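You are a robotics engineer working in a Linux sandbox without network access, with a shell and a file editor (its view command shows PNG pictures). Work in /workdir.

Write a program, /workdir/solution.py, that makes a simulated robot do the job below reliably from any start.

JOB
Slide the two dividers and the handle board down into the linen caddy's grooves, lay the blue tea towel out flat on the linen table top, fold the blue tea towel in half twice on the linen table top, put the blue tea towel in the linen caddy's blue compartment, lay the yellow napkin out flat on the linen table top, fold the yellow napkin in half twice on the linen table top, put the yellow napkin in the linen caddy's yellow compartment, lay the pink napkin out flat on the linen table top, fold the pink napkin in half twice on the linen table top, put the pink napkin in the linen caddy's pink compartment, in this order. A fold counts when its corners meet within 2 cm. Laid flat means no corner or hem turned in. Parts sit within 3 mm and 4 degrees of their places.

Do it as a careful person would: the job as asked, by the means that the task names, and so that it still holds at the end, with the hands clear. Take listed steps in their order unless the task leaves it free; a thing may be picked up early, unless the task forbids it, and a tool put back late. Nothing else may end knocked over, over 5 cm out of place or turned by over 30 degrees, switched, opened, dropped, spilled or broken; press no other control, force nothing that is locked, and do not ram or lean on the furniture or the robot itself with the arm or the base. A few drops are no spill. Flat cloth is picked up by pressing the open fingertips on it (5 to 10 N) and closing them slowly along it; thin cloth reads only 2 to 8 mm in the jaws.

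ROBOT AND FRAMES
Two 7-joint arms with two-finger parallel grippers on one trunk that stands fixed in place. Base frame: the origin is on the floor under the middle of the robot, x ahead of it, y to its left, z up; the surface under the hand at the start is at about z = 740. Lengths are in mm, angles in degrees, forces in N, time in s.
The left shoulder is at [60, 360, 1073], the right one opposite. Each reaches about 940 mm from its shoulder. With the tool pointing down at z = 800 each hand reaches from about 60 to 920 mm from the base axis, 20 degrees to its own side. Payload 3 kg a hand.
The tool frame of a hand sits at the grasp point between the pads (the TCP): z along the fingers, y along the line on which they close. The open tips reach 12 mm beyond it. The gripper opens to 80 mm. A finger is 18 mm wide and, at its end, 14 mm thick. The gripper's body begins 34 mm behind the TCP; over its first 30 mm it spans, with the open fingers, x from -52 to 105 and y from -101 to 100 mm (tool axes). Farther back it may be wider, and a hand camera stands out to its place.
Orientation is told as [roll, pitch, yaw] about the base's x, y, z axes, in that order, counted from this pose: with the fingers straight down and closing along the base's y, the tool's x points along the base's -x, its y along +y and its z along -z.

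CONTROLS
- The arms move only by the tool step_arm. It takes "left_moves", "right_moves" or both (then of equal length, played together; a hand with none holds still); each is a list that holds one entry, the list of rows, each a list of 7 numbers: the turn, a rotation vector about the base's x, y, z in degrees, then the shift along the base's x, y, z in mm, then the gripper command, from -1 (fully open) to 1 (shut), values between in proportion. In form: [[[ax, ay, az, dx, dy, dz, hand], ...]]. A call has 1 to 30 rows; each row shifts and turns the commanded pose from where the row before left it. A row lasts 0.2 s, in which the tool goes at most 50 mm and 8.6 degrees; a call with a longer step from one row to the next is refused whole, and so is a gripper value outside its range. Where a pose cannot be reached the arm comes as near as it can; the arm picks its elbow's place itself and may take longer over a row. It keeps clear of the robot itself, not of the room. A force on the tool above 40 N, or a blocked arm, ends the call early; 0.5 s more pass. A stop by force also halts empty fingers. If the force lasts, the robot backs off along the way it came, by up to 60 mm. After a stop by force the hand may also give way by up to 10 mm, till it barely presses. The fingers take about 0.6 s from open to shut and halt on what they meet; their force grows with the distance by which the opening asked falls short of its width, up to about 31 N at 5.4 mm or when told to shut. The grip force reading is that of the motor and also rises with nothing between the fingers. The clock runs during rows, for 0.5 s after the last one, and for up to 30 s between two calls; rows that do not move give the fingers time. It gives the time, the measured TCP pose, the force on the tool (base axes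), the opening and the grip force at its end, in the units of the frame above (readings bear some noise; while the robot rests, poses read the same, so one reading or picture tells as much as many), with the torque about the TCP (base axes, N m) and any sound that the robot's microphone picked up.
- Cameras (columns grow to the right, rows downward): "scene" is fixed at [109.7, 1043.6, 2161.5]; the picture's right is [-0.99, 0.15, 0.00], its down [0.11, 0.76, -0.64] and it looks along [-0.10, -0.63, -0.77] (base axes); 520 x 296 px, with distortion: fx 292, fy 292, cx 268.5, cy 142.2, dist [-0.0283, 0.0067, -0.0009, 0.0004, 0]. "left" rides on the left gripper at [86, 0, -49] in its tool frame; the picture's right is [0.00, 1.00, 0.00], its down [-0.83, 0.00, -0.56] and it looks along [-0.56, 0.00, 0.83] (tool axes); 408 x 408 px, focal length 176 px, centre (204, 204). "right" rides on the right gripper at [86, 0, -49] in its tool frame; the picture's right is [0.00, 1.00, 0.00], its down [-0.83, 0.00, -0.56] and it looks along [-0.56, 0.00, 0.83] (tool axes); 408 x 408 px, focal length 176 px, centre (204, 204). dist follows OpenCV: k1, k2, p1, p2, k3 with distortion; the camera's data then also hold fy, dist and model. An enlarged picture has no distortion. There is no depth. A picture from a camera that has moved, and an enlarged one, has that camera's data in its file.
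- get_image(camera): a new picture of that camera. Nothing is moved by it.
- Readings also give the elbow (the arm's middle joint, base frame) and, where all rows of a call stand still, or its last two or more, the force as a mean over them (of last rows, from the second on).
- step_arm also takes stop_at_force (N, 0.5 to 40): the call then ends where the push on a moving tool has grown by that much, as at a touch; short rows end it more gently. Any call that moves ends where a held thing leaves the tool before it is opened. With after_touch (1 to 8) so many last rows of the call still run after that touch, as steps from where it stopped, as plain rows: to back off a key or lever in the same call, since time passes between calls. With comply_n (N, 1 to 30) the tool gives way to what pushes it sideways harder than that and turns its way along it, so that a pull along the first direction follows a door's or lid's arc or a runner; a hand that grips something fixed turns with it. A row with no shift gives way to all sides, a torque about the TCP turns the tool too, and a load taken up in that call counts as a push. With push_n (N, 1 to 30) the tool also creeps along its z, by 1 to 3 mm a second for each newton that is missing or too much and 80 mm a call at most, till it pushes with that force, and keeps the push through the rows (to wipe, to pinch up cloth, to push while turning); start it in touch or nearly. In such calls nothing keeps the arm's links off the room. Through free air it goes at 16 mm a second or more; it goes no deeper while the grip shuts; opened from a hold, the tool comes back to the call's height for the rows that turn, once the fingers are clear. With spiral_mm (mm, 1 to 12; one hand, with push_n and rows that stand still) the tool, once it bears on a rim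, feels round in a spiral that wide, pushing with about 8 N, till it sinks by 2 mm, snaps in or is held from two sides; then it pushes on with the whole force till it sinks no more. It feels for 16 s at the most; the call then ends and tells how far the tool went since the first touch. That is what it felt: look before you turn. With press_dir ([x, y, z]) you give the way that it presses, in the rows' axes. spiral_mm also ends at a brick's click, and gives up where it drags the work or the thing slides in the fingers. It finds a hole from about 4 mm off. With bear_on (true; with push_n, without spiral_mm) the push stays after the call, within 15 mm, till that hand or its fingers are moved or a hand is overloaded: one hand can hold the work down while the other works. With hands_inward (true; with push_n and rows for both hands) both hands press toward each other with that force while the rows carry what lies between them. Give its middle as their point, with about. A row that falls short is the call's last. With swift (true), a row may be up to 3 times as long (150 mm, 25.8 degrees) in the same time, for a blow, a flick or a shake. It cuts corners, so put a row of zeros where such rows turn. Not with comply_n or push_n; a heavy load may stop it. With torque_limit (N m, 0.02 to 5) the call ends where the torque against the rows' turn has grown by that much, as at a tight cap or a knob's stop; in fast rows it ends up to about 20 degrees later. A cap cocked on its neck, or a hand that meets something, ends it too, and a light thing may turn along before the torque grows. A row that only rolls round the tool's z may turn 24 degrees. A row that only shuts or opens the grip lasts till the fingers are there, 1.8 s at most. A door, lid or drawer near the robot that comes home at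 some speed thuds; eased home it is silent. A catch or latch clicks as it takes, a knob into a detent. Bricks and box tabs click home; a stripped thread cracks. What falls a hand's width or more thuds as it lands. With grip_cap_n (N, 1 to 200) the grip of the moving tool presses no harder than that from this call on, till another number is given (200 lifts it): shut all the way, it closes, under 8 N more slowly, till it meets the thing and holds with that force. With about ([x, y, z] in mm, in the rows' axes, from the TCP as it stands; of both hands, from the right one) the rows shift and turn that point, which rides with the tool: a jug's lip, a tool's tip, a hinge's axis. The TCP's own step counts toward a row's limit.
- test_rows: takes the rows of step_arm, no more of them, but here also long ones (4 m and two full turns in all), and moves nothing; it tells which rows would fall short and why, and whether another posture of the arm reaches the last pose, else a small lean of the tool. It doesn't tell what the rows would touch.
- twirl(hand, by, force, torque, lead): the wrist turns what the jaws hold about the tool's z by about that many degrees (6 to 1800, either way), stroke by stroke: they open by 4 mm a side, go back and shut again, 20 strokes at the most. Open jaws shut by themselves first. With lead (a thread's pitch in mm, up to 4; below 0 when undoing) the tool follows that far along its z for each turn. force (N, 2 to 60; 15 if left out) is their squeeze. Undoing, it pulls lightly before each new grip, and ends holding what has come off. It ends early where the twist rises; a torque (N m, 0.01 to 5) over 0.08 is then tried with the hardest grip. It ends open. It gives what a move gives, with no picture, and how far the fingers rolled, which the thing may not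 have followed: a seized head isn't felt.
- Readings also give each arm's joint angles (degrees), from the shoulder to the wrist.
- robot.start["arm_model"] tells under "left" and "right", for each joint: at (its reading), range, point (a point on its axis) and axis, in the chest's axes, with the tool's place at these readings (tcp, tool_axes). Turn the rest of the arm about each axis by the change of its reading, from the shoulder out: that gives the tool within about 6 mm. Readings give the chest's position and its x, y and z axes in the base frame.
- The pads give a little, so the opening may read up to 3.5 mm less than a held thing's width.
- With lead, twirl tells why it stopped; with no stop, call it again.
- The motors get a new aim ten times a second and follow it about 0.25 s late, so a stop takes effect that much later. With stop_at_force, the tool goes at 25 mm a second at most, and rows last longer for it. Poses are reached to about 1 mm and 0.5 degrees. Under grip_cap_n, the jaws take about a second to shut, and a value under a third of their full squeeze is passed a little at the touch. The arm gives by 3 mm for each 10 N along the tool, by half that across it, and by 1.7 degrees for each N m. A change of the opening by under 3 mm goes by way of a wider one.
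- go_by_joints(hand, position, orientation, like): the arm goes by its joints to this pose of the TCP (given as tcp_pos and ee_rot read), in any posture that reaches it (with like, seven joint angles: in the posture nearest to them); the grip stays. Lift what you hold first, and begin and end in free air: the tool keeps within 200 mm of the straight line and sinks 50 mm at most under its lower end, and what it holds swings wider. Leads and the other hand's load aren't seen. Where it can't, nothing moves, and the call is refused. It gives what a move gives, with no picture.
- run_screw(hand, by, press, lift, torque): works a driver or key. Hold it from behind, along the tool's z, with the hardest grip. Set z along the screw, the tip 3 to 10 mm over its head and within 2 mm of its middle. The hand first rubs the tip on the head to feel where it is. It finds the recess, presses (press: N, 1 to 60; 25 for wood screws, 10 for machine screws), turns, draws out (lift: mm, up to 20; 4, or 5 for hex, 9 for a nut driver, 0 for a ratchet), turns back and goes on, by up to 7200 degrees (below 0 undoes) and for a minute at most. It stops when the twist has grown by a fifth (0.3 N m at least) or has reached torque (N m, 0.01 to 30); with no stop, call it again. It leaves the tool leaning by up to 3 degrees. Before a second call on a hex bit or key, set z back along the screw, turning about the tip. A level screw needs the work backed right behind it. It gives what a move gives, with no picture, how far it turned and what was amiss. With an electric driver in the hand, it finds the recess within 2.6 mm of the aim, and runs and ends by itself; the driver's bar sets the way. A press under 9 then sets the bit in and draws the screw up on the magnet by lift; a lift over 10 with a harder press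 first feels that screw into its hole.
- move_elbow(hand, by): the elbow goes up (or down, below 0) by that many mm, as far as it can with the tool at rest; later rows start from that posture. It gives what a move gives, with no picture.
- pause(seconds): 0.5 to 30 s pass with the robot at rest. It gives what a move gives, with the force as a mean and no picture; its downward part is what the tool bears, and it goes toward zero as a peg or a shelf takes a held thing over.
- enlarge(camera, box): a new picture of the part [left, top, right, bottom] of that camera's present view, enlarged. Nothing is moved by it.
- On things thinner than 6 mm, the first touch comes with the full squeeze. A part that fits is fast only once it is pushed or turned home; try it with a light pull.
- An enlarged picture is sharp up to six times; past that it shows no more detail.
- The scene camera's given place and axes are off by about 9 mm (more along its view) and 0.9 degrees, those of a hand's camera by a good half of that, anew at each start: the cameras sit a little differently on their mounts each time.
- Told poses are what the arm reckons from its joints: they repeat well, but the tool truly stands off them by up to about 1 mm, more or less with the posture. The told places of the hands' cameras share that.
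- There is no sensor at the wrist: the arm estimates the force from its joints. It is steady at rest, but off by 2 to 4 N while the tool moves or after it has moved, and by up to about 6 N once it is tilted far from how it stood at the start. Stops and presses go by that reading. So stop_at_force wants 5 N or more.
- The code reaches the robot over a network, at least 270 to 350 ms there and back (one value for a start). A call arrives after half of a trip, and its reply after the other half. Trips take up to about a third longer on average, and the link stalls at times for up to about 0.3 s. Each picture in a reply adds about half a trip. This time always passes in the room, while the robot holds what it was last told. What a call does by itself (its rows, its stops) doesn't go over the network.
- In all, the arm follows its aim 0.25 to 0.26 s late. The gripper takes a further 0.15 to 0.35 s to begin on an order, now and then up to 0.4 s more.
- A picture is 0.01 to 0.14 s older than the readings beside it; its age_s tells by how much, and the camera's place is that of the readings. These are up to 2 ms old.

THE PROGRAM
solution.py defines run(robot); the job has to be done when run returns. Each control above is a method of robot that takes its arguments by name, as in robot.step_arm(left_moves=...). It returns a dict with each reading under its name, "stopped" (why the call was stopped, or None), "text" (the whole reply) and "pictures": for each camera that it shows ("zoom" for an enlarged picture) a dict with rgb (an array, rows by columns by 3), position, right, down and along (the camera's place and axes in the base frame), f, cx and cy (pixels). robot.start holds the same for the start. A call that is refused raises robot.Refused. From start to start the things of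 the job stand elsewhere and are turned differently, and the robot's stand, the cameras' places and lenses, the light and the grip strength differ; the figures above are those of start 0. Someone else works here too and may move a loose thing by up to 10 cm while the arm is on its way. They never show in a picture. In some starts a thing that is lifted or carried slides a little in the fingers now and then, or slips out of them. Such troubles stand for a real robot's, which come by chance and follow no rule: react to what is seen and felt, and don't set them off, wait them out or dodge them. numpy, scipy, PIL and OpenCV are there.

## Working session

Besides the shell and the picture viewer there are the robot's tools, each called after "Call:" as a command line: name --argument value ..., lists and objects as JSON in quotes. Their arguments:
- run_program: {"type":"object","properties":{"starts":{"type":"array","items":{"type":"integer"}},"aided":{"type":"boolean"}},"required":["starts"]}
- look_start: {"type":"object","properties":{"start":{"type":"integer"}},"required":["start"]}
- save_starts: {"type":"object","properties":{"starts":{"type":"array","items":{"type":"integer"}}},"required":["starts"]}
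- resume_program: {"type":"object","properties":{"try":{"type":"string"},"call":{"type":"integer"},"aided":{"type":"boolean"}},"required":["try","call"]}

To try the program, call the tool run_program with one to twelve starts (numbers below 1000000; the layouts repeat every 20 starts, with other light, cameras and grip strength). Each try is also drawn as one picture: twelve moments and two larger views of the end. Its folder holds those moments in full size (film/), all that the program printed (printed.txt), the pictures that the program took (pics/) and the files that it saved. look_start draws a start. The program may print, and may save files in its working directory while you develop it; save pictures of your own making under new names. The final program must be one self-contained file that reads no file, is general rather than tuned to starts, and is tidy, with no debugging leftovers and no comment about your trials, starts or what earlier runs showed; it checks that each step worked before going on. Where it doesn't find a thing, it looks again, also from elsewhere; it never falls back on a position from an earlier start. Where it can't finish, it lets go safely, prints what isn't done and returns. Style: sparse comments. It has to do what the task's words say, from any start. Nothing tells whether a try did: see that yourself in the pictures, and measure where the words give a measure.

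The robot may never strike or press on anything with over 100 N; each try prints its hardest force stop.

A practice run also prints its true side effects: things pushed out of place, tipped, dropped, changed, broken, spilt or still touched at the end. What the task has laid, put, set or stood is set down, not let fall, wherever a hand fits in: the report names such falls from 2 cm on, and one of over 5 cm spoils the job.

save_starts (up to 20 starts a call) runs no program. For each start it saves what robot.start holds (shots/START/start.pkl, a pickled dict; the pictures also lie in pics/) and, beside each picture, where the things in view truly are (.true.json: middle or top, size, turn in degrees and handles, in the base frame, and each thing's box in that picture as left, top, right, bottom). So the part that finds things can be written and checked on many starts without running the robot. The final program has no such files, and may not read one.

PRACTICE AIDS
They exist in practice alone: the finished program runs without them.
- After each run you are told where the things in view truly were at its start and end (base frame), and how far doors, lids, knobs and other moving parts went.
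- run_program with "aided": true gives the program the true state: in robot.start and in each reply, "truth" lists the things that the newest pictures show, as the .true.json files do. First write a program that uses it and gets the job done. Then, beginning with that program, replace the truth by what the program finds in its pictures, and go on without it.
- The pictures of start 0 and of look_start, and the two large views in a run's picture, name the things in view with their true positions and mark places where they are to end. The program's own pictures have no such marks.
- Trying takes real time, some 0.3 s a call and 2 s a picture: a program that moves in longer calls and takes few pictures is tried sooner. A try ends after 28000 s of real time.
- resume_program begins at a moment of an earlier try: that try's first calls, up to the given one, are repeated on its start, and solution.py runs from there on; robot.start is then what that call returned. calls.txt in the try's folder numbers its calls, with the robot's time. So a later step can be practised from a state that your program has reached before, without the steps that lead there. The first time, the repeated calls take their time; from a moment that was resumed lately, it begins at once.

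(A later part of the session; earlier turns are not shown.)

```bash
cd /workdir; cat src/a_core.py src/b_view.py
```

```text
"""Fit the linen caddy's boards, then lay out, fold and stow the three cloths."""
from collections import namedtuple

import cv2
import numpy as np
from scipy.optimize import least_squares
from scipy.spatial.transform import Rotation

TABLE = 740.0
TIP = 12.0
DOWN = TABLE + TIP + 2
CLEAR = TABLE + 120
HANDS = ('left', 'right')
SIDE = {'left': 1, 'right': -1}
OTHER = {'left': 'right', 'right': 'left'}
CAMERA_AT = np.array([86.0, 0.0, -49.0])
CAMERA_AXES = np.array([[0, 1, 0], [-0.827, 0, -0.562], [-0.562, 0, 0.827]]).T
SHUT = 0.0
SQUARE_ON = {h: np.array([0.0, 0.0, -90 * SIDE[h]]) for h in HANDS}

# A way point: position, (roll, pitch, yaw) and opening; None keeps the last value.
Way = namedtuple('Way', 'at turn opening', defaults=(None, None, None))


class Failed(Exception):
    """A step could not be done."""


def vec(*values):
    return np.array(values, float)


def norm(v):
    return float(np.linalg.norm(v))


def unit(v):
    return np.asarray(v, float) / max(norm(v), 1e-9)


def heading(v):
    return float(np.degrees(np.arctan2(v[1], v[0])))


def along(angle):
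    return vec(np.cos(np.radians(angle)), np.sin(np.radians(angle)))


def wrap(angle, middle=0.0, period=360.0):
    return middle + (angle - middle + period / 2) % period - period / 2


def tool_axes(turn):
    return Rotation.from_euler('xyz', turn, degrees=True).as_matrix() @ np.diag([-1.0, 1.0, -1.0])


def closing_along(hand, angle):
    """The upright orientation, camera outboard, whose fingers close along this heading."""
    return vec(0, 0, wrap(angle + 90, -80 * SIDE[hand], 180))


def leaning(turn, towards, angle):
    """This orientation with the fingers tipped towards a level direction."""
    tip = Rotation.from_rotvec(np.cross((0, 0, -1), (*towards[:2], 0)) * angle, degrees=True)
    roll, pitch, yaw = (tip * Rotation.from_euler('xyz', turn, degrees=True)).as_euler('xyz', degrees=True)
    return vec(roll, pitch, wrap(yaw, turn[2]))


def across(v):
    return vec(-v[1], v[0])


class Arms:
    """Moves the two hands through way points and keeps their latest readings."""

    def __init__(self, robot):
        self.robot = robot
        self.now = dict(robot.start)
        self.opening = {h: self.width(h) if self.width(h) > 10 else SHUT for h in HANDS}

    def at(self, hand):
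        return np.array(self.now[hand + '_tcp_pos'], float)

    def turn(self, hand):
        roll, pitch, yaw = self.now[hand + '_ee_rot']
        return vec(roll, pitch, wrap(yaw, -60 * SIDE[hand]))

    def force(self, hand):
        return np.array(self.now[hand + '_force'], float)

    def width(self, hand):
        return float(self.now[hand + '_gripper_width'])

    def rows(self, ways, step, least, swing=7.5):
        pose = {h: (self.at(h), self.turn(h)) for h in ways}
        opening = dict(self.opening)
        rows = {h: [] for h in ways}
        for points in zip(*ways.values()):
            legs, count = {}, least
            for hand, point in zip(ways, points):
                at, turn = pose[hand]
                to = at if point.at is None else np.array(point.at, float)
                to_turn = turn if point.turn is None else np.array(point.turn, float)
                if point.opening is not None:
                    opening[hand] = point.opening
                legs[hand] = (to - at, turn, to_turn - turn)
                pose[hand] = (to, to_turn)
                count = max(count, norm(to - at) / step, norm(to_turn - turn) / swing)
            count = int(np.ceil(count))
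            for hand, (shift, turn, change) in legs.items():
                for i in range(count):
                    a, b = (tool_axes(turn + change * k / count) for k in (i, i + 1))
                    spin = Rotation.from_matrix(b @ a.T).as_rotvec(degrees=True)
                    grip = np.clip(1 - opening[hand] / 40, -1, 1)
                    rows[hand].append([float(v) for v in (*spin, *(shift / count), grip)])
        return rows, opening

    def follow(self, ways, step=45.0, least=1, rest=0, **options):
        """Runs the way points; gives why the move ended early or fell short, else None."""
        rows, self.opening = self.rows(ways, step, least)
        for hand in rows:
            rows[hand] += [[0.0] * 6 + rows[hand][-1][6:]] * rest
        trouble = None
        for i in range(0, len(rows[hand]), 30):
            moves = {h + '_moves': [rows[h][i:i + 30]] for h in rows}
            reply = self.robot.step_arm(**moves, **options)
            self.now.update(reply)
            if reply['stopped']:
                return reply['stopped']
            if 'out of reach' in reply['text']:
                trouble = 'out of reach'
        return trouble

    def can(self, ways, step=1e6, swing=30.0):
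        rows, _ = self.rows(ways, step, 1, swing)
        return 'fall short' not in self.robot.test_rows(**{h + '_moves': [rows[h][:30]] for h in rows})['text']

    def move(self, ways, **options):
        return self.follow({h: [way] for h, way in ways.items()}, **options)

    def rise(self, height=CLEAR):
        low = [h for h in HANDS if self.at(h)[2] < height - 10]
        if low:
            self.move({h: Way((*self.at(h)[:2], height)) for h in low})

    def make_room(self, hand, y):
        """The way point that keeps this hand out of the way of the other one at y."""
        aside = SIDE[hand] * max(330, SIDE[hand] * y + 420)
        if SIDE[hand] * (self.at(hand)[1] - aside) > -10 and self.at(hand)[2] > 1000:
            return Way()
        return Way((420, aside, 1080), SQUARE_ON[hand], 80)

    def travel(self, ways):
        """Moves through free air; a hand without a way point makes room."""
        self.rise()
        hand, way = next(iter(ways.items()))
        return self.move({OTHER[hand]: self.make_room(OTHER[hand], way.at[1]), **ways})

    def off(self, hand, way):
        """How far the hand is from a way point, a degree counting as 2 mm."""
        twist = Rotation.from_matrix(tool_axes(way.turn) @ tool_axes(self.turn(hand)).T).magnitude()
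        return norm(way.at - self.at(hand)) + 2 * np.degrees(twist)

    def unwind(self, hand):
        """Takes an empty hand's arm back to the posture it began in."""
        start = self.robot.start
        self.rise(TABLE + 300)
        try:
            self.now.update(self.robot.go_by_joints(hand=hand, position=start[hand + '_tcp_pos'],
                                                    orientation=start[hand + '_ee_rot'], like=start[hand + '_joint angles']))
        except self.robot.Refused:
            pass

    def poise(self, hand, flare=70.0):
        """Swings the elbow of an empty hand outwards, where it is out of the other arm's way."""
        model, at, turn = self.robot.start['arm_model'][hand], self.at(hand), self.turn(hand)
        chest, shoulder = np.array(self.now['chest position']), np.array(model['point'][0])
        outward = raised(across(unit((at - chest - shoulder)[:2])), 0) * SIDE[hand]
        if abs((self.now[hand + '_elbow'] - chest - shoulder) @ outward - flare) < 45:
            return

        def misfit(angles):
            points = np.array([model['point'][3], model['tcp']], float)
            axes = np.array(model['tool_axes']).T
            for k in range(6, -1, -1):
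                spin = Rotation.from_rotvec(np.multiply(model['axis'][k], angles[k] - model['at'][k]), degrees=True)
                moved = slice(int(k > 2), None)
                points[moved] = spin.apply(points[moved] - model['point'][k]) + model['point'][k]
                axes = spin.as_matrix() @ axes
            return np.r_[points[1] + chest - at, 100 * (axes - tool_axes(turn)).ravel(),
                         0.3 * ((points[0] - shoulder) @ outward - flare), 0.02 * angles[[2, 4]]]

        low, high = np.transpose(model['range'])
        guess = np.clip(np.add(model['at'], [0] * 6 + [SIDE[hand] * turn[2]]), low + 6, high - 6)
        like = least_squares(misfit, guess, bounds=(low + 5, high - 5)).x
        try:
            self.now.update(self.robot.go_by_joints(hand=hand, position=at.tolist(), like=like.tolist(),
                                                    orientation=self.now[hand + '_ee_rot']))
        except self.robot.Refused:
            pass

    def settle(self, hand, way, within):
        """Repeats a move till the hand is this near to it."""
        for _ in range(6):
            if self.off(hand, way) < within:
                return
            self.move({hand: way})

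    def shift(self, hands, by, **options):
        return self.move({h: Way(self.at(h) + by) for h in hands}, **options)

    def grip(self, hands, opening, **options):
        return self.move({h: Way(opening=opening) for h in hands}, **options)

    def press(self, hands, force):
        for _ in range(3):
            self.move({h: Way() for h in hands}, least=4, push_n=force)
            if all(self.force(h)[2] > force - 2.5 for h in hands):
                return


class View:
    """A picture with its camera's pose, corrected by the mount's measured error."""

    def __init__(self, picture, mount=np.zeros(6)):
        self.rgb = picture.get('rgb')
        self.f, self.centre = float(picture['f']), vec(picture['cx'], picture['cy'])
        self.told = (np.array(picture['position'], float),
                     np.array([picture['right'], picture['down'], picture['along']], float).T)
        self.correct(mount)

    def correct(self, mount):
        position, axes = self.told
        self.position = position + axes @ mount[:3]
        self.axes = axes @ Rotation.from_rotvec(mount[3:], degrees=True).as_matrix()

    def pixel(self, points):
        local = (np.asarray(points, float) - self.position) @ self.axes
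        return self.centre + self.f * local[..., :2] / np.maximum(local[..., 2:], 1e-3)

    def ray(self, pixels):
        flat = (np.asarray(pixels, float) - self.centre) / self.f
        return np.concatenate([flat, np.ones_like(flat[..., :1])], -1) @ self.axes.T

    def ground(self, pixels, z):
        ray = self.ray(pixels)
        return self.position + ray * (z - self.position[2]) / ray[..., 2:]

    def depth(self, points):
        return (np.asarray(points, float) - self.position) @ self.axes[:, 2]

    def past_fingers(self):
        """Which pixels the hand's own fingers cannot cover."""
        rows = (np.arange(len(self.rgb)) - self.centre[1]) / self.f < 0.3
        return np.repeat(rows[:, None], self.rgb.shape[1], 1)


def sample(image, pixels):
    """The picture's values at these pixels; NaN outside it."""
    pixels = (pixels - 0.5).astype(np.float32)
    return cv2.remap(image.astype(np.float32), pixels[..., 0], pixels[..., 1], cv2.INTER_LINEAR,
                     borderMode=cv2.BORDER_CONSTANT, borderValue=(np.nan,) * 3)


class Plan:
    """A view mapped onto a level plane: rows run along x, columns along y."""

    def __init__(self, view, low, high, z, cell=1):
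        self.low = np.array(low, float)
        x, y = np.meshgrid(np.arange(low[0], high[0], cell), np.arange(low[1], high[1], cell), indexing='ij')
        self.xy = np.stack([x, y], -1)
        self.rgb = sample(view.rgb, view.pixel(np.dstack([self.xy, np.full(x.shape, z)])))
        self.seen = np.isfinite(self.rgb).all(-1)
        self.rgb = np.nan_to_num(self.rgb)

    def outline(self, mask):
        contours = cv2.findContours(mask.astype(np.uint8), cv2.RETR_EXTERNAL, cv2.CHAIN_APPROX_NONE)[0]
        return max(contours, key=cv2.contourArea)[:, 0, ::-1] + self.low if contours else None


def chroma(rgb, blur=1.2):
    logs = np.log(cv2.GaussianBlur(rgb.astype(np.float32), (0, 0), blur) + 4)
    return np.stack([logs[..., 0] - logs[..., 1], logs[..., 2] - logs[..., 1]], -1)


def ramp(values, zero, one):
    return np.clip((values - zero) / (one - zero), 0, 1)


def commonest(tints):
    """The densest tint among these."""
    counts, u, v = np.histogram2d(*tints.T, 100, [[-1, 1], [-1, 1]])
    i, j = np.unravel_index(cv2.GaussianBlur(counts, (0, 0), 1.5).argmax(), counts.shape)
    return vec(u[i] + 0.01, v[j] + 0.01)


def rim_marks(view, corners, level, reach):
    """Where the level drops across a convex body's outline: two corners and a pixel for each mark."""
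    if view.depth(corners).min() < 10:
        return np.empty((0, 5))
    pixels = view.pixel(corners)
    hull = cv2.convexHull(pixels.astype(np.float32), returnPoints=False)[:, 0]
    offsets = np.linspace(-reach, reach, 41)
    marks = []
    for i, j in zip(hull, np.roll(hull, -1)):
        count = int(np.clip(norm(corners[j] - corners[i]) / 5, 6, 30))
        points = corners[i] + np.linspace(0.1, 0.9, count)[:, None] * (corners[j] - corners[i])
        outward = -across(unit(pixels[j] - pixels[i])) * view.f / view.depth(points)[:, None]
        profiles = sample(level, view.pixel(points)[:, None] + outward[:, None] * offsets[:, None])
        for pixel, out, profile in zip(view.pixel(points), outward, profiles):
            drop = profile[:-4] - profile[4:]
            k = int(np.argmax(drop))
            if np.isfinite(drop).all() and 0 < k < len(drop) - 1 and profile[:k + 1].max() - profile[k + 4:].min() > 0.45:
                weights = np.maximum(drop - 0.6 * drop[k], 0) * (np.abs(np.arange(len(drop)) - k) < 9)
                marks.append((i, j, *(pixel + out * (weights @ offsets[2:-2]) / weights.sum()), 1 / norm(out)))
    return np.array(marks).reshape(-1, 5)


def rim_gaps(view, corners, marks):
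    """How far each mark lies off the outline, in mm."""
    pixels = view.pixel(corners)
    first, second = pixels[marks[:, 0].astype(int)], pixels[marks[:, 1].astype(int)]
    way, to = second - first, marks[:, 2:4] - first
    return (way[:, 1] * to[:, 0] - way[:, 0] * to[:, 1]) / np.linalg.norm(way, axis=1) * marks[:, 4]


def fit_outlines(start, doubt, scene, reaches):
    """Adjusts the parameters until scene(parameters), a list of (view, corners, level), fits the pictures.

    Gives the parameters and the number of marks that agree with them."""
    start = found = np.array(start, float)
    for reach in reaches:
        marks = [rim_marks(*item, reach) for item in scene(found)]

        def misfit(values):
            gaps = [rim_gaps(view, corners, m) for (view, corners, _), m in zip(scene(values), marks)]
            return np.concatenate(gaps + [(values - start) / doubt * 0.3])

        found = least_squares(misfit, found, loss='soft_l1', f_scale=reach / 12, x_scale=doubt, max_nfev=40).x
    return found, int((np.abs(misfit(found)[:-len(found)]) < 0.8).sum())


def cloth_mask(plan, colour, wood):
    """Where the plan shows this cloth; tints are taken against the table's."""
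    tint = chroma(plan.rgb) - wood
    near = plan.seen & (np.linalg.norm(tint, axis=-1) < 0.15)
    if near.sum() > 2000:
        tint -= np.median(tint[near], 0)
    u, v = np.moveaxis(tint, -1, 0)
    if colour == 'yellow':
        core, rim = v + 1.3 * u < -0.36, v + 1.3 * u < -0.23
    elif colour == 'pink':
        core, rim = (v + 1.3 * u > 0.45) & (u > 0.08), (v + 1.3 * u > 0.3) & (u > -0.02)
    else:
        core, rim = (v - u > 0.85) & (v + u > -0.25), (v - u > 0.38) & (u < -0.12)
    core = cv2.morphologyEx((core & plan.seen).astype(np.uint8), cv2.MORPH_OPEN, np.ones((3, 3)))
    reach = cv2.dilate(core, cv2.getStructuringElement(cv2.MORPH_ELLIPSE, (25, 25)))
    mask = cv2.morphologyEx((rim & plan.seen & (reach > 0)).astype(np.uint8), cv2.MORPH_CLOSE, np.ones((3, 3)))
    return cv2.morphologyEx(mask, cv2.MORPH_OPEN, np.ones((3, 3)))


Corner = namedtuple('Corner', 'at inward quality index arms ends')


class Shape:
    """A cloth's outline on the table, with the points of it that look like corners."""

    def __init__(self, outline):
        closed = np.vstack([outline, outline[:1]]).astype(float)
        if cv2.contourArea(closed.astype(np.float32), True) < 0:
            closed = closed[::-1]
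        closed[:-1] = sum(np.roll(closed[:-1], k, 0) for k in range(-2, 3)) / 5
        closed[-1] = closed[0]
        length = np.r_[0, np.cumsum(np.linalg.norm(np.diff(closed, axis=0), axis=1))]
        self.points = np.stack([np.interp(np.arange(0, length[-1]), length, c) for c in closed.T], -1)
        self.contour = self.points.astype(np.float32)
        moments = cv2.moments(self.contour)
        self.area = moments['m00']
        self.middle = vec(moments['m10'], moments['m01']) / max(self.area, 1)
        self.corners = self.find_corners()

    def stretch(self, start, sense, first, last):
        return self.points[(start + sense * np.arange(first, last)) % len(self.points)]

    def depth(self, point):
        return cv2.pointPolygonTest(self.contour, (float(point[0]), float(point[1])), True)

    def straight_end(self, start, sense):
        """How far the outline runs straight from here."""
        best = 20
        for count in range(25, min(450, len(self.points) // 2), 5):
            run = self.stretch(start, sense, 3, count)
            way = unit(run[-1] - run[0])
            if np.abs((run - run[0]) @ vec(-way[1], way[0])).max() > 4 + 0.012 * count:
                break
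            best = count
        return (start + sense * best) % len(self.points)

    def find_corners(self):
        back = self.points - np.roll(self.points, 14, 0)
        ahead = np.roll(self.points, -14, 0) - self.points
        bend = np.degrees(np.arctan2(back[:, 0] * ahead[:, 1] - back[:, 1] * ahead[:, 0], (back * ahead).sum(1)))
        peak = np.max([np.roll(bend, k) for k in range(-12, 13)], 0)
        corners = []
        for i in np.flatnonzero((bend > 30) & (bend >= peak)):
            arms, anchors, rough = [], [], 0.0
            for sense in (1, -1):
                run = self.stretch(i, sense, 5, 36)
                _, spread, axes = np.linalg.svd(run - run.mean(0))
                arms.append(axes[0] * np.sign(axes[0] @ (run[-1] - run[0])))
                anchors.append(run.mean(0))
                rough = max(rough, spread[1] / np.sqrt(len(run)))
            angle = np.degrees(np.arccos(np.clip(arms[0] @ arms[1], -1, 1)))
            tip = self.points[i]
            blunt = 10.0
            if 25 < angle < 155:
                t = np.linalg.solve(np.array([arms[0], -arms[1]]).T, anchors[1] - anchors[0])
                blunt = norm(anchors[0] + t[0] * arms[0] - tip)
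                if blunt < 6:
                    tip = anchors[0] + t[0] * arms[0]
            quality = np.exp(-((angle - 90) / 18) ** 2 - (rough / 1.8) ** 2 - (blunt / 7) ** 2)
            ends = [self.straight_end(i, sense) for sense in (1, -1)]
            corners.append(Corner(tip, unit(arms[0] + arms[1]), float(quality), i, arms, ends))
        return corners


class Eyes:
    """Takes pictures with the hands' cameras."""

    def __init__(self, robot, arms):
        self.robot, self.arms = robot, arms
        self.mount = {h: np.zeros(6) for h in HANDS}
        self.wood = {}

    def go(self, hand, camera, turn):
        """Takes the hand's camera to this place."""
        way = Way(np.array(camera, float) - tool_axes(turn) @ CAMERA_AT, turn, 80)
        self.arms.travel({hand: way})
        if self.arms.off(hand, way) > 70:
            self.arms.unwind(hand)
            self.arms.travel({hand: way})

    def aim(self, hand, camera, points, yaw):
        """A close-up of these points from this place."""
        sight = unit(np.mean(points, 0) - camera)
        self.go(hand, camera, leaning(vec(0, 15, yaw), unit(sight[:2]), np.degrees(np.arccos(-sight[2]))))
        return self.close_up(hand, points)

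    def whole(self, hand):
        return View(self.robot.get_image(camera=hand)['pictures'][hand], self.mount[hand])

    def close_up(self, hand, points):
        """An enlarged picture that just holds these points."""
        axes = tool_axes(self.arms.turn(hand))
        right, down, ahead = (axes @ CAMERA_AXES).T
        guess = View(dict(position=self.arms.at(hand) + axes @ CAMERA_AT, right=right, down=down,
                          along=ahead, f=176, cx=204, cy=204), self.mount[hand])
        pixels = np.clip(guess.pixel(points), 0, 408)
        low, high = pixels.min(0), pixels.max(0)
        half = np.clip((high - low).max() / 2, 34, 204)
        middle = np.clip((low + high) / 2, half, 408 - half)
        box = [float(v) for v in (*(middle - half), *(middle + half))]
        return View(self.robot.enlarge(camera=hand, box=box)['pictures']['zoom'], self.mount[hand])

    def plan(self, hand, low, high, z=TABLE + 2):
        box = [(x, y, z) for x in (low[0], high[0]) for y in (low[1], high[1])]
        return Plan(self.close_up(hand, box), low, high, z)
```

```bash
cd /workdir; cat exp/old_d_cloth_ctx7.py
```

```text
Cloth = namedtuple('Cloth', 'name colour long short')
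CLOTHS = (Cloth('blue tea towel', 'blue', 393.0, 258.0),
          Cloth('yellow napkin', 'yellow', 251.0, 251.0),
          Cloth('pink napkin', 'pink', 251.0, 251.0))
Grasp = namedtuple('Grasp', 'score ends whole side')
Oblong = namedtuple('Oblong', 'middle facing depth width corners')
Fold = namedtuple('Fold', 'middle line gap opening hang end facing')
HOLDER = vec(55, 70)
NEAREST = 245.0
PINCH = 40.0
WIDE_PINCH = 76.0
BITE = 48.0
OVERVIEW = vec(200, 255)


def pair(middle, line, gap, z, out=0.0, back=0.0, opening=None):
    """Way points for both hands back to back on a line, leaning apart and leaning back."""
    ways = {}
    for hand in HANDS:
        outward = along(line) * SIDE[hand]
        turn = leaning(leaning(SQUARE_ON[hand] + (0, 0, line - 90), -outward, out), along(line + 90), back)
        ways[hand] = Way(raised(middle + outward * gap / 2, z), turn, opening)
    return ways


def chain(*stops):
    return {hand: [stop[hand] for stop in stops] for hand in stops[0]}


def backed(grips, by):
    return {hand: way._replace(at=way.at - tool_axes(way.turn)[:, 2] * by) for hand, way in grips.items()}


def clearance(grips):
    """How near the middle lines of the two hands' bodies and cameras come to each other."""
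    spine = np.r_[np.linspace((0, -101, -50), (0, 101, -50), 15), np.linspace((0, 0, -50), (95, 0, -50), 7)]
    left, right = (way.at + spine @ tool_axes(way.turn).T for way in grips.values())
    return np.linalg.norm(left[:, None] - right, axis=-1).min()


def skim_length(hang):
    """How far the hands go while they lay hanging cloth down: its hem must trail before it takes weight."""
    return 130 + (hang - 49) / 0.8


def oblong(shape):
    """The rectangle that an outline follows; its depth lies in the direction that faces away from the robot."""
    box = cv2.boxPoints(cv2.minAreaRect(shape.contour)).astype(float)
    box = box[np.argsort([heading(p - box.mean(0)) for p in box])]
    lines = []
    for a, b in zip(box, np.roll(box, -1, 0)):
        way = unit(b - a)
        on, off = (shape.points - a) @ way, (shape.points - a) @ across(way)
        near = shape.points[(on > 12) & (on < norm(b - a) - 12) & (np.abs(off) < 30)]
        line = cv2.fitLine(near.astype(np.float32), cv2.DIST_HUBER, 0, 0.01, 0.01).ravel() if len(near) > 20 else np.r_[way, a]
        lines.append((line[2:], line[:2]))
    corners = np.array([p + u * np.linalg.lstsq(np.array([u, -v]).T, q - p, rcond=None)[0][0]
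                        for (p, u), (q, v) in zip(np.roll(lines, 1, 0), lines)], float)
    corners = min((np.roll(corners, k, 0) for k in range(4)), key=lambda c: abs(heading(c[1] + c[2] - c[0] - c[3])))
    deep, wide = (SQUARE.T @ corners) / 2
    return Oblong(corners.mean(0), heading(deep - across(wide)), norm(deep), norm(wide), corners)


class Linen:
    """Lays out, folds and stows one cloth."""

    def __init__(self, cloth, arms, eyes, table, fixtures):
        self.cloth, self.arms, self.eyes, self.table, self.fixtures = cloth, arms, eyes, table, fixtures
        self.diagonal = np.hypot(cloth.long, cloth.short)
        self.random = np.random.default_rng(0)
        self.lane = self.left = self.place = self.plan = self.wood = self.room = None
        self.tail, self.missed = vec(0, 0), []

    def obstacles(self):
        grid = np.stack(np.meshgrid(*(np.linspace(-half - 6, half + 6, 25) for half in HOLDER)), -1).reshape(-1, 2)
        return np.concatenate([self.fixtures(), raised(placed(self.table.holder, grid), TABLE + 17)])

    def glance(self, middle, half):
        """Takes a picture of this part of the table from above."""
        middle = vec(max(middle[0], self.table.front - 12 + half[0]), middle[1])
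        hand = 'left' if middle[1] > 40 else 'right'
        camera = (min(middle[0], 700), middle[1] + 20 * SIDE[hand], TABLE + np.clip(1.85 * max(half), 300, 470))
        self.eyes.go(hand, camera, SQUARE_ON[hand] + (0, 12, 0))
        self.plan, self.wood = self.eyes.plan(hand, middle - half, middle + half), self.eyes.wood[hand]

    def outline(self, cloth):
        """The outline of a cloth in the last picture, or None."""
        x, y = np.moveaxis(self.plan.xy, -1, 0)
        outline = self.plan.outline(cloth_mask(self.plan, cloth.colour, self.wood) & (x > self.table.front) & (y > self.table.right))
        return Shape(outline) if outline is not None and cv2.contourArea(outline.astype(np.float32)) > 3000 else None

    def choose_lane(self):
        """Picks the strip of table between the caddy and the other cloths, as near the robot's middle as it can be."""
        table, half = self.table, self.cloth.long / 2
        self.glance((table.front + 260, table.right + 560), vec(280, 255))
        left, own = table.right + 780, self.outline(self.cloth)
        for other in CLOTHS[CLOTHS.index(self.cloth) + 1:]:
            shape = self.outline(other)
            if shape is not None:
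                left = shape.points[shape.points[:, 0] < table.back, 1].min(initial=left)
        self.left = left
        self.lane = max(table.right + half + 25, min(left - half - 20, max(0, table.right + half + 70)))
        self.place = vec(table.front + 170, self.lane) if own is None or own.middle[1] < self.lane + 180 else own.middle

    def look(self, half=OVERVIEW):
        """The cloth's outline, looking elsewhere when it is not where it was left."""
        table = self.table
        elsewhere = [vec(table.front + x, table.right + y) for x in (190, 420) for y in (220, 600)]
        for middle in (self.place, *elsewhere):
            for _ in range(3):
                self.glance(middle, half)
                shape, half = self.outline(self.cloth), np.maximum(half, OVERVIEW) + (25, 0)
                if shape is None:
                    break
                low, high = shape.points.min(0), shape.points.max(0)
                middle = (low + high) / 2
                if (low > self.plan.xy[3, 3]).all() and (high < self.plan.xy[-4, -4]).all():
                    break
            if shape is not None:
                self.place = shape.middle
                self.map_room(shape)
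                return shape
        raise Failed(f'the {self.cloth.name} is not to be seen')

    def map_room(self, shape):
        """How far inside the cloth each point lies, where a fingertip can reach the table."""
        free = cv2.fillPoly(np.zeros(self.plan.seen.shape, np.uint8), [np.int32(shape.points - self.plan.low)[:, ::-1]], 1)
        holder = placed(self.table.holder, SQUARE * (HOLDER + 18))
        cv2.fillPoly(free, [np.int32(holder - self.plan.low)[:, ::-1]], 0)
        free[self.plan.xy[..., 1] < self.table.right + 18] = 0
        self.room = cv2.distanceTransform(free, cv2.DIST_L2, 5) - cv2.distanceTransform(1 - free, cv2.DIST_L2, 5)

    def bite(self, target, closing, swings):
        """The pinch nearest to a point with both fingertips on the cloth: its cost, place and swing."""
        steps = np.arange(-72, 73, 2.0)
        spots = target + np.stack(np.meshgrid(steps, steps), -1)
        base = np.linalg.norm(spots - target, axis=-1) + 10 * np.maximum(NEAREST - spots[..., 0], 0)
        for miss in self.missed:
            base += 2 * np.maximum(14 - np.linalg.norm(spots - miss, axis=-1), 0)

        def room(points):
            return np.nan_to_num(sample(self.room, (points - self.plan.low + 0.5)[..., ::-1]), nan=-50)

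        bites = []
        for swing in swings:
            tip = along(closing + swing) * PINCH / 2
            lack = 11 - np.min([room(spots + tip), room(spots - tip), room(spots) - 7], 0)
            cost = base + 0.2 * abs(swing) + 5 * np.maximum(lack, 0)
            bites.append((cost.min(), spots[np.unravel_index(cost.argmin(), cost.shape)], swing))
        return min(bites, key=lambda bite: bite[0])

    def holds(self, hands=HANDS):
        return all(self.arms.width(hand) > 0.8 for hand in hands)

    def reachable(self, grips, *then):
        obstacles = self.obstacles()
        if any(touches(obstacles, way, way.opening) for way in grips.values()):
            return False
        return self.arms.can(chain(backed(grips, 110), grips, *then), 50, 8.5)

    def stand_off(self):
        """Takes the empty hands up and apart."""
        arms = self.arms
        low = {hand: Way(arms.at(hand), arms.turn(hand)) for hand in HANDS if arms.at(hand)[2] < CLEAR - 20}
        if low:
            arms.move(backed(low, 100))
        gap = arms.at('left') - arms.at('right')
        if norm(gap) < 220:
            arms.move({hand: Way(arms.at(hand) + SIDE[hand] * (unit(gap) * 40 + (0, 80, 0)) + (0, 0, 30)) for hand in HANDS})

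    def touch_down(self, grips, force=7):
        """Presses the open fingertips on the cloth; true if they got there."""
        arms = self.arms
        for stop in (backed(grips, 110), backed(grips, 28)):
            if arms.move(stop) and any(arms.off(hand, stop[hand]) > 12 for hand in grips):
                return False
            if any(arms.off(hand, stop[hand]) > 4 for hand in grips):
                arms.move(stop)
        arms.move(backed(grips, 1.5), step=5, stop_at_force=10)
        arms.press(grips, force)
        return all(arms.at(hand)[2] < DOWN + 12 for hand in grips)

    def gather(self, hands):
        """Draws the pressed fingertips together along the cloth."""
        arms = self.arms
        for _ in range(3):
            widths = {hand: arms.width(hand) for hand in hands}
            count = int(max(widths.values()) / 10)
            ladders = {hand: np.linspace(width, min(width, 9), count + 1)[1:] for hand, width in widths.items()}
            if not count or not arms.follow({h: [Way(opening=w) for w in ladders[h]] for h in hands}, push_n=7, rest=2):
                break
        arms.follow({hand: [Way(arms.at(hand) + (0, 0, 3)), Way(opening=SHUT)] for hand in hands})
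        if max(arms.width(hand) for hand in hands) > 6:
            arms.grip(hands, SHUT, rest=2)

    def pinch(self, grips):
        """Gathers the cloth between the fingers; true if all these hands hold it."""
        arms = self.arms
        if self.touch_down(grips):
            self.gather(grips)
            if self.holds(grips):
                self.missed = []
                return True
        self.missed += [way.at[:2] for hand, way in grips.items() if not 0.8 < arms.width(hand) < 12]
        arms.grip(grips, PINCH, rest=1)
        self.stand_off()
        return False

    def let_go(self, hands, onward=(0, 0)):
        self.arms.grip(hands, 26, rest=1)
        self.arms.shift(hands, (*onward, 45), step=15)
        self.arms.rise()

    def put_down(self):
        """Lowers whatever the hands still hold onto the middle of the lane and lets go."""
        arms, middle = self.arms, vec(self.table.front + 170, self.lane)
        arms.rise(TABLE + 200)
        gap = np.clip(norm(arms.at('left') - arms.at('right')), 130, 0.8 * self.cloth.long)
        arms.follow(chain(*[pair(middle, 90, gap, TABLE + z, 8) for z in (self.cloth.short, 40)]), step=25)
        self.let_go(HANDS)
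        self.place, self.tail = middle, vec(0, 0)

    def tighten(self, most):
        """Draws the hands apart till the cloth between them is taut; gives their distance."""
        arms = self.arms
        spare = (most - (arms.at('left') - arms.at('right'))[1]) / 2
        taut = arms.move({h: Way(arms.at(h) + (0, SIDE[h] * spare, 0)) for h in HANDS}, step=12, stop_at_force=6)
        return (arms.at('left') - arms.at('right'))[1] - (6 if taut else 0)

    def sweep(self, gap, track):
        """Way points for both hands side by side, from (x, y, height, lean) points."""
        return chain(*[pair(vec(x, y), 90, gap, TABLE + z, 0, lean) for x, y, z, lean in track])

    def grain(self, start, end, inward):
        """1 where the stripes run along this edge, -1 where they run across it."""
        grey = cv2.GaussianBlur(self.plan.rgb[..., 0], (0, 0), 1.2)
        points = np.linspace(start, end, 40)[3:-3, None] + inward * np.arange(12, 40, 2)[:, None]
        i, j = np.clip((points - self.plan.low).astype(int), 0, np.array(grey.shape) - 1).reshape(-1, 2).T
        slope = np.stack(np.gradient(grey), -1)[i, j]
        over, on = ((slope @ inward) ** 2).sum(), ((slope @ across(inward)) ** 2).sum()
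        return (over - on) / (over + on + 1e-6)

    def rating(self, shape, corner):
        """How likely a corner of the outline is a free corner of the cloth; those that hung lowest are."""
        behind = (shape.points @ self.tail).max() - corner.at @ self.tail
        misses = sum(norm(corner.at - miss) < 60 for miss in self.missed)
        quality = corner.quality if corner.at[0] > self.table.front + 8 else -0.1
        return (0.15 + quality) * (0.3 + 0.7 * np.exp(-behind / 130)) * 0.7 ** misses

    def edge_grasps(self, shape, corner, sense):
        """Ways to hold a corner and the straight edge that leaves it in this sense, each with its promise."""
        cloth, end = self.cloth, shape.points[corner.ends[sense < 0]]
        partners = [c.at for c in shape.corners if c is not corner and norm(c.at - end) < 30 and c.quality > 0.15]
        end = partners[0] if partners else end
        length, way = norm(end - corner.at), unit(end - corner.at)
        lengthwise = cloth.long == cloth.short or self.grain(corner.at, end, across(way) * sense) > -0.2
        side = cloth.long if lengthwise else cloth.short
        missing = side - length
        if lengthwise and -25 < missing < 50:
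            # A shortfall is a hem turned in at one end, which only opens if the fingers keep off it.
            inset = 0 if partners and missing < 12 else max(missing, 10) + 14
            hung_lower = (corner.at - end) @ self.tail > 100
            yield 2.0 if inset else 3.0, (corner.at + way * inset * (not hung_lower), end - way * inset), True
        for spare in (30, 70, 120):
            reach = min(length, side) - spare
            promise = 1.4 * reach / side if not lengthwise else (0.3 + 0.9 * reach / side) * (0.6 if partners else 1)
            yield promise, (corner.at, corner.at + way * reach), False

    def grasps(self, shape):
        """Pairs of points to lift the cloth by: a corner with one of its edges, or else two corners."""
        found = []
        for corner in shape.corners:
            rating = self.rating(shape, corner)
            for sense in (1, -1):
                found += [Grasp(rating * promise, ends, whole, 1) for promise, ends, whole in self.edge_grasps(shape, corner, sense)]
            for other in shape.corners:
                promise = 0.25 + 0.25 * norm(other.at - corner.at) / self.cloth.long
                found.append(Grasp(min(rating, self.rating(shape, other)) * promise, (corner.at, other.at), False, 0))
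        return [grasp for grasp in found if norm(np.subtract(*grasp.ends)) > 130]

    def hoist(self, grips, x, z):
        """Way points that lift two pinched points and turn the line between them across the lane."""
        left, right = (grips[hand].at[:2] for hand in HANDS)
        middle, line, gap = (left + right) / 2, wrap(heading(left - right), 90), norm(left - right) - 8
        stops = [{hand: Way(raised(way.at, TABLE + 90), way.turn) for hand, way in grips.items()}]
        for part in (1 / 3, 2 / 3, 1):
            stops.append(pair(middle + (vec(x, self.lane) - middle) * part, line + (90 - line) * part, gap,
                              TABLE + 90 + (z - 90) * min(1, 1.5 * part), abs(line - 90) * (1 - part) / 5))
        return stops

    def stance(self, grasp):
        """Grips for both hands on these two points, or None if they cannot get there."""
        ends = sorted(grasp.ends, key=lambda end: -end[1])
        for left, right in (ends, ends[::-1]):
            line = wrap(heading(left - right), 90)
            swings = [s for s in ((0,) if grasp.whole else (0, 30, -30, 60, -60)) if abs(line + s - 90) < 108]
            if abs(line - 90) > 108:
                continue
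            bites = {hand: self.bite(end, line + 90, swings) for hand, end in zip(HANDS, (left, right))}
            if max(bite[0] for bite in bites.values()) > (55 if grasp.whole else 90):
                continue
            for out in (-3, 10, 18):
                grips = {hand: pair(spot, line + swing, 0, DOWN, out, 0, PINCH)[hand] for hand, (_, spot, swing) in bites.items()}
                roomy = clearance(grips) > np.interp(abs(line - 90), (40, 80), (110, 170))
                if roomy and self.reachable(grips, *self.hoist(grips, self.table.front + 120, 300)):
                    return grips
        return None

    def spread(self, grips):
        """Stretches the held edge and draws the cloth over the table's front edge onto the table."""
        arms, table, cloth, top = self.arms, self.table, self.cloth, 10 + 0.85 * self.diagonal
        arms.follow(chain(*self.hoist(grips, table.front + 90, top)))
        gap = self.tighten(self.diagonal) if self.holds() else 0
        if not self.holds():
            return self.put_down()
        gap, y, far = min(gap, 2 * (self.lane - table.right - 35)), self.lane, table.back - 30
        if gap < cloth.long - 110 and cloth.long > 300:
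            far, beside = table.front + 360, self.lane - table.holder[1]
            y = table.holder[1] + np.copysign(max(abs(beside), 45), beside)
        for near, lean, low in ((table.front - 30, 25, 0.6 * cloth.short), (table.front - 22, 45, 0.6 * cloth.short), (NEAREST, 25, top - 60)):
            ways = self.sweep(gap, [(near, y, top, lean), (near, y, low, lean), (near + 140, y, max(90, low - 70), 25), (far, y, 38, 8)])
            if arms.can(ways):
                break
        arms.follow(ways, step=38)
        self.let_go(HANDS, (10, 0))
        self.place = vec((table.front + far) / 2 + 20, y)

    def smooth(self, grips):
        """Lays the cloth down towards the robot, lets the held hem hang out, and draws it back."""
        arms, table, cloth, y = self.arms, self.table, self.cloth, self.lane
        hang, far, near = cloth.short - 15, table.back - 20, max(NEAREST, table.front - 10)
        arms.follow(chain(*self.hoist(grips, far, hang + 15)), step=35, rest=2)
        gap = self.tighten(cloth.long) if self.holds() else 0
        if not self.holds():
            return self.put_down()
        track = [(far - 15, y, hang, 0), (far - 80, y, hang - 32, 0), (near + 48, y, 55, 10), (near, y, 38, 15)]
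        arms.follow(self.sweep(gap, track), step=24)
        arms.grip(HANDS, 50, rest=3)
        arms.rise()
        hem = near + cloth.short - 64
        if self.touch_down(pair(vec(hem - 45, y), 90, cloth.long - 80, DOWN, -3, 0, 20), 6):
            arms.shift(HANDS, (table.front + 295 - hem, 0, 0), step=15, push_n=6)
        arms.rise()
        self.place = vec(table.front + 170, y)

    def trail(self, shape):
        """Lifts the cloth by one corner and draws it out along the lane."""
        arms, table = self.arms, self.table
        corners = sorted(shape.corners, key=lambda c: -self.rating(shape, c) * self.random.uniform(0.7, 1))
        inner = [(shape.middle + (point - shape.middle) * 0.6, heading(point - shape.middle)) for point in shape.points[::40]]
        for target, closing in [(c.at, heading(c.inward)) for c in corners] + inner:
            cost, spot, swing = self.bite(target, closing, (0, 30, -30, 60, -60))
            for hand in sorted(HANDS, key=lambda h: -SIDE[h] * spot[1]) if cost < 80 else ():
                side, other = SIDE[hand], OTHER[hand]
                grip = Way(raised(spot, DOWN), closing_along(hand, closing + swing), PINCH + 4)
                first, last = np.clip(self.lane + side * self.diagonal * vec(0.5, -0.47), table.right + 45, self.left - 45)
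                aside = arms.make_room(other, -side * max(-side * last, -side * spot[1]))
                arms.move({other: aside})
                if not self.reachable({hand: grip}):
                    continue
                if self.pinch({hand: grip}):
                    x, top = table.front + 150, TABLE + self.diagonal
                    arms.follow({hand: [Way(raised(spot, TABLE + 0.6 * self.diagonal)), Way((x, first, top), SQUARE_ON[hand]),
                                        Way((x, first - side * 110, top - 70)), Way((x, last, TABLE + 40))]}, step=40)
                    self.let_go([hand])
                    self.place, self.tail = vec(x, self.lane), vec(0, side)
                return
        for hand in HANDS:
            arms.unwind(hand)

    def is_flat(self, shape):
        frame, cloth = oblong(shape), self.cloth
        sides = np.linalg.norm(frame.corners - np.roll(frame.corners, -1, 0), axis=1)
        return (np.abs(sides - (cloth.short, cloth.long) * 2).max() < 9 and shape.area > 0.95 * cloth.long * cloth.short
                and min(shape.depth(corner) for corner in frame.corners) > -9)

    def lay_flat(self):
        """Spreads the cloth again and again till it lies flat; gives its rectangle."""
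        best, stale, smoothed = 0.0, 0, False
        for _ in range(24):
            shape = self.look()
            if smoothed and self.is_flat(shape):
                return oblong(shape)
            stale = 0 if shape.area > 1.08 * best else stale + 1
            best, grips, smoothed = max(best, shape.area), None, False
            for hand in HANDS:
                self.arms.poise(hand, 30)
            if stale < 7 and abs(shape.middle[1] - self.lane) < 170:
                grasps = sorted(self.grasps(shape), key=lambda g: -g.score * self.random.lognormal(0, 0.02 + 0.08 * stale))
                for grasp in grasps[:16]:
                    grips = self.stance(grasp)
                    if grips:
                        break
            if not grips:
                self.trail(shape)
                best, stale = 0.0, 0
            elif self.pinch(grips):
                holder = min(HANDS, key=lambda hand: norm(grips[hand].at[:2] - grasp.ends[0]))
                smoothed = grasp.whole
                self.tail = vec(1, 0) if smoothed else vec(-1, 0.4 * SIDE[holder] * grasp.side)
                (self.smooth if smoothed else self.spread)(grips)
        raise Failed(f'the {self.cloth.name} would not lie flat')

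    def doubling(self, fold, out):
        """The grips on a fold's line, way points that lift the cloth by them, and those that lay it down doubled."""
        def stop(run, height, back):
            return pair(fold.end + along(fold.facing) * run, fold.facing + 90, fold.gap, TABLE + height, min(out, 14), back)

        start = -skim_length(fold.hang)
        lift = [pair(fold.middle, fold.line, fold.gap, TABLE + fold.hang + 35, out), stop(start, fold.hang + 25, 20)]
        grips = pair(fold.middle, fold.line, fold.gap, DOWN, out, 0, fold.opening)
        return grips, lift, [stop(start + 25, fold.hang + 4, 20), stop(start + 130, fold.hang - 20, 20), stop(0, 29, 17)]

    def line_up(self, fold):
        """Brings the arms into postures in which they can make this fold; gives its way points, or None."""
        line, leans = max(fold.line, 30), (16, 19, 13, 22, 10) if fold.gap < 120 else (-3, 4, 10)
        self.arms.rise()
        for flare in (30, 120, 70):
            self.arms.follow(chain(pair(fold.middle, (line + 90) / 2, 400, TABLE + 280, 5, 0, fold.opening),
                                   pair(fold.middle, line, max(fold.gap, 280), TABLE + 240, 15)))
            for hand in HANDS:
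                self.arms.poise(hand, flare)
            for out in leans:
                grips, lift, lay = self.doubling(fold, out)
                if self.reachable(grips, *lift, *lay):
                    return grips, lift, lay
        return None

    def double(self, fold, depth, width):
        """Makes this fold; gives the rectangle that the cloth then covers, or None."""
        arms, onward, ways = self.arms, along(fold.facing), self.line_up(fold)
        if ways is None or not self.pinch(ways[0]):
            return None
        _, lift, lay = ways
        arms.follow(chain(*lift), step=25, rest=2)
        if not self.holds() or any(arms.off(hand, lift[-1][hand]) > 15 for hand in HANDS):
            return self.put_down()
        arms.follow(chain(*lay), step=15)
        self.let_go(HANDS, onward * 25)
        self.stand_off()
        self.place, self.tail = fold.end - onward * (depth / 2 - 15), -onward
        return oblong(self.look(vec(depth / 2 + 70, width / 2 + 45)))

    def fold_once(self, flat):
        """Folds the flat cloth into a strip across the lane; gives the strip, or None."""
        cloth, front = self.cloth, self.table.front
        x = np.clip(470 + max(0, -50 - self.lane) / 2, front + 150, front + 185) + cloth.short / 4 - 5
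        fold = Fold(flat.middle + along(flat.facing) * BIAS[0], flat.facing + 90, flat.width - 60, PINCH,
                    (cloth.short - PINCH) / 2 + 12, vec(x, self.lane + 8), 8.0)
        strip = self.double(fold, cloth.short / 2, cloth.long)
        return strip if strip and abs(strip.depth - cloth.short / 2) < 16 and abs(strip.width - cloth.long) < 16 else None

    def fold_again(self, strip):
        """Folds the strip into a packet whose fold faces away from the robot; gives the packet, or None."""
        cloth, hang = self.cloth, (self.cloth.long - WIDE_PINCH) / 2 + 12
        end = vec(max(NEAREST + 5, self.table.front - 25) + skim_length(hang), np.clip(0, self.lane - 60, self.lane + 60))
        fold = Fold(strip.middle + along(strip.facing + 90) * BIAS[1], strip.facing, 84.0, WIDE_PINCH, hang, end, 0.0)
        packet = self.double(fold, cloth.long / 2, cloth.short / 2)
        return packet if packet and abs(packet.depth - cloth.long / 2) < 22 and abs(packet.width - cloth.short / 2) < 22 else None

    def scoop(self, packet):
        """Takes all four layers at the packet's fold: one fingertip rests on them, the other slides in under them."""
        arms, outward, opening = self.arms, along(packet.facing), BITE + 12
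        fold = packet.middle + outward * packet.depth / 2
        turn = leaning(SQUARE_ON['right'] + (0, 0, packet.facing), -outward, 3)
        grip = Way(raised(fold + outward * (opening / 2 - BITE), DOWN), turn, opening)
        arms.travel(backed({'right': grip}, 110))
        if not self.touch_down({'right': grip}):
            return False
        at = arms.at('right')
        arms.follow({'right': [Way(at - raised(outward * (opening - w) / 2, 1), None, w) for w in np.linspace(opening, 8, 8)[1:]]},
                    least=2, rest=1)
        arms.follow({'right': [Way(arms.at('right') + (0, 0, 2)), Way(opening=SHUT)]})
        return arms.width('right') > 0.8

    def stowing(self, length, tilt):
        """Way points that draw the hanging packet over the caddy's wall and lay it in its compartment."""
        caddy, hang = self.table.caddy, length - BITE / 2
        track = ((160, hang + 70, 0, 0), (140, hang + 35, 0, 0), (70, 0.8 * hang + 25, 10, 0.5), (10, 0.55 * hang + 20, 15, 1),
                 (30 - length / 2, 43, 15, 1))
        return [Way(raised(placed(caddy, (COMPARTMENTS[self.cloth.colour][0], y)), TABLE + z),
                    leaning(leaning(vec(0, 0, caddy[2]), along(caddy[2] + 90), lean), along(caddy[2]), tilt * (part if tilt < 0 else 1)))
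                for y, z, lean, part in track]

    def stow(self, packet):
        """Carries the packet into its compartment; true if it was let go there."""
        arms, table, hang = self.arms, self.table, packet.depth - BITE / 2
        table.refind_caddy()
        routes = (self.stowing(packet.depth, tilt) for tilt in (0, -8, 8, 14, -14, 20))
        route = next((r for r in routes if not touches(self.fixtures(), r[-1], 26) and arms.can({'right': r})), None)
        if route is None:
            raise Failed(f'the {self.cloth.colour} compartment is out of reach')
        if not self.scoop(packet):
            self.let_go(['right'])
            return False
        at, back = arms.at('right'), -along(packet.facing) * hang
        arms.follow({'right': [Way(raised(at[:2] + back * part, DOWN + z)) for part, z in ((0.25, hang / 2), (0.7, hang), (0.7, hang + 60))]}, step=20)
        if self.holds(['right']):
            arms.move({'right': route[0]}, step=25, rest=2)
        if not self.holds(['right']):
            self.let_go(['right'])
            return False
        arms.follow({'right': route[1:]}, step=15)
        self.let_go(['right'], -along(table.caddy[2] + 90) * 15)
        return True

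    def put_away(self):
        self.choose_lane()
        for _ in range(5):
            strip = self.fold_once(self.lay_flat())
            packet = strip and self.fold_again(strip)
            if packet and self.stow(packet):
                return self.table.filled.append(self.cloth.colour)
        raise Failed(f'the {self.cloth.name} would not fold neatly')


BIAS = [0.0, 0.0]
```

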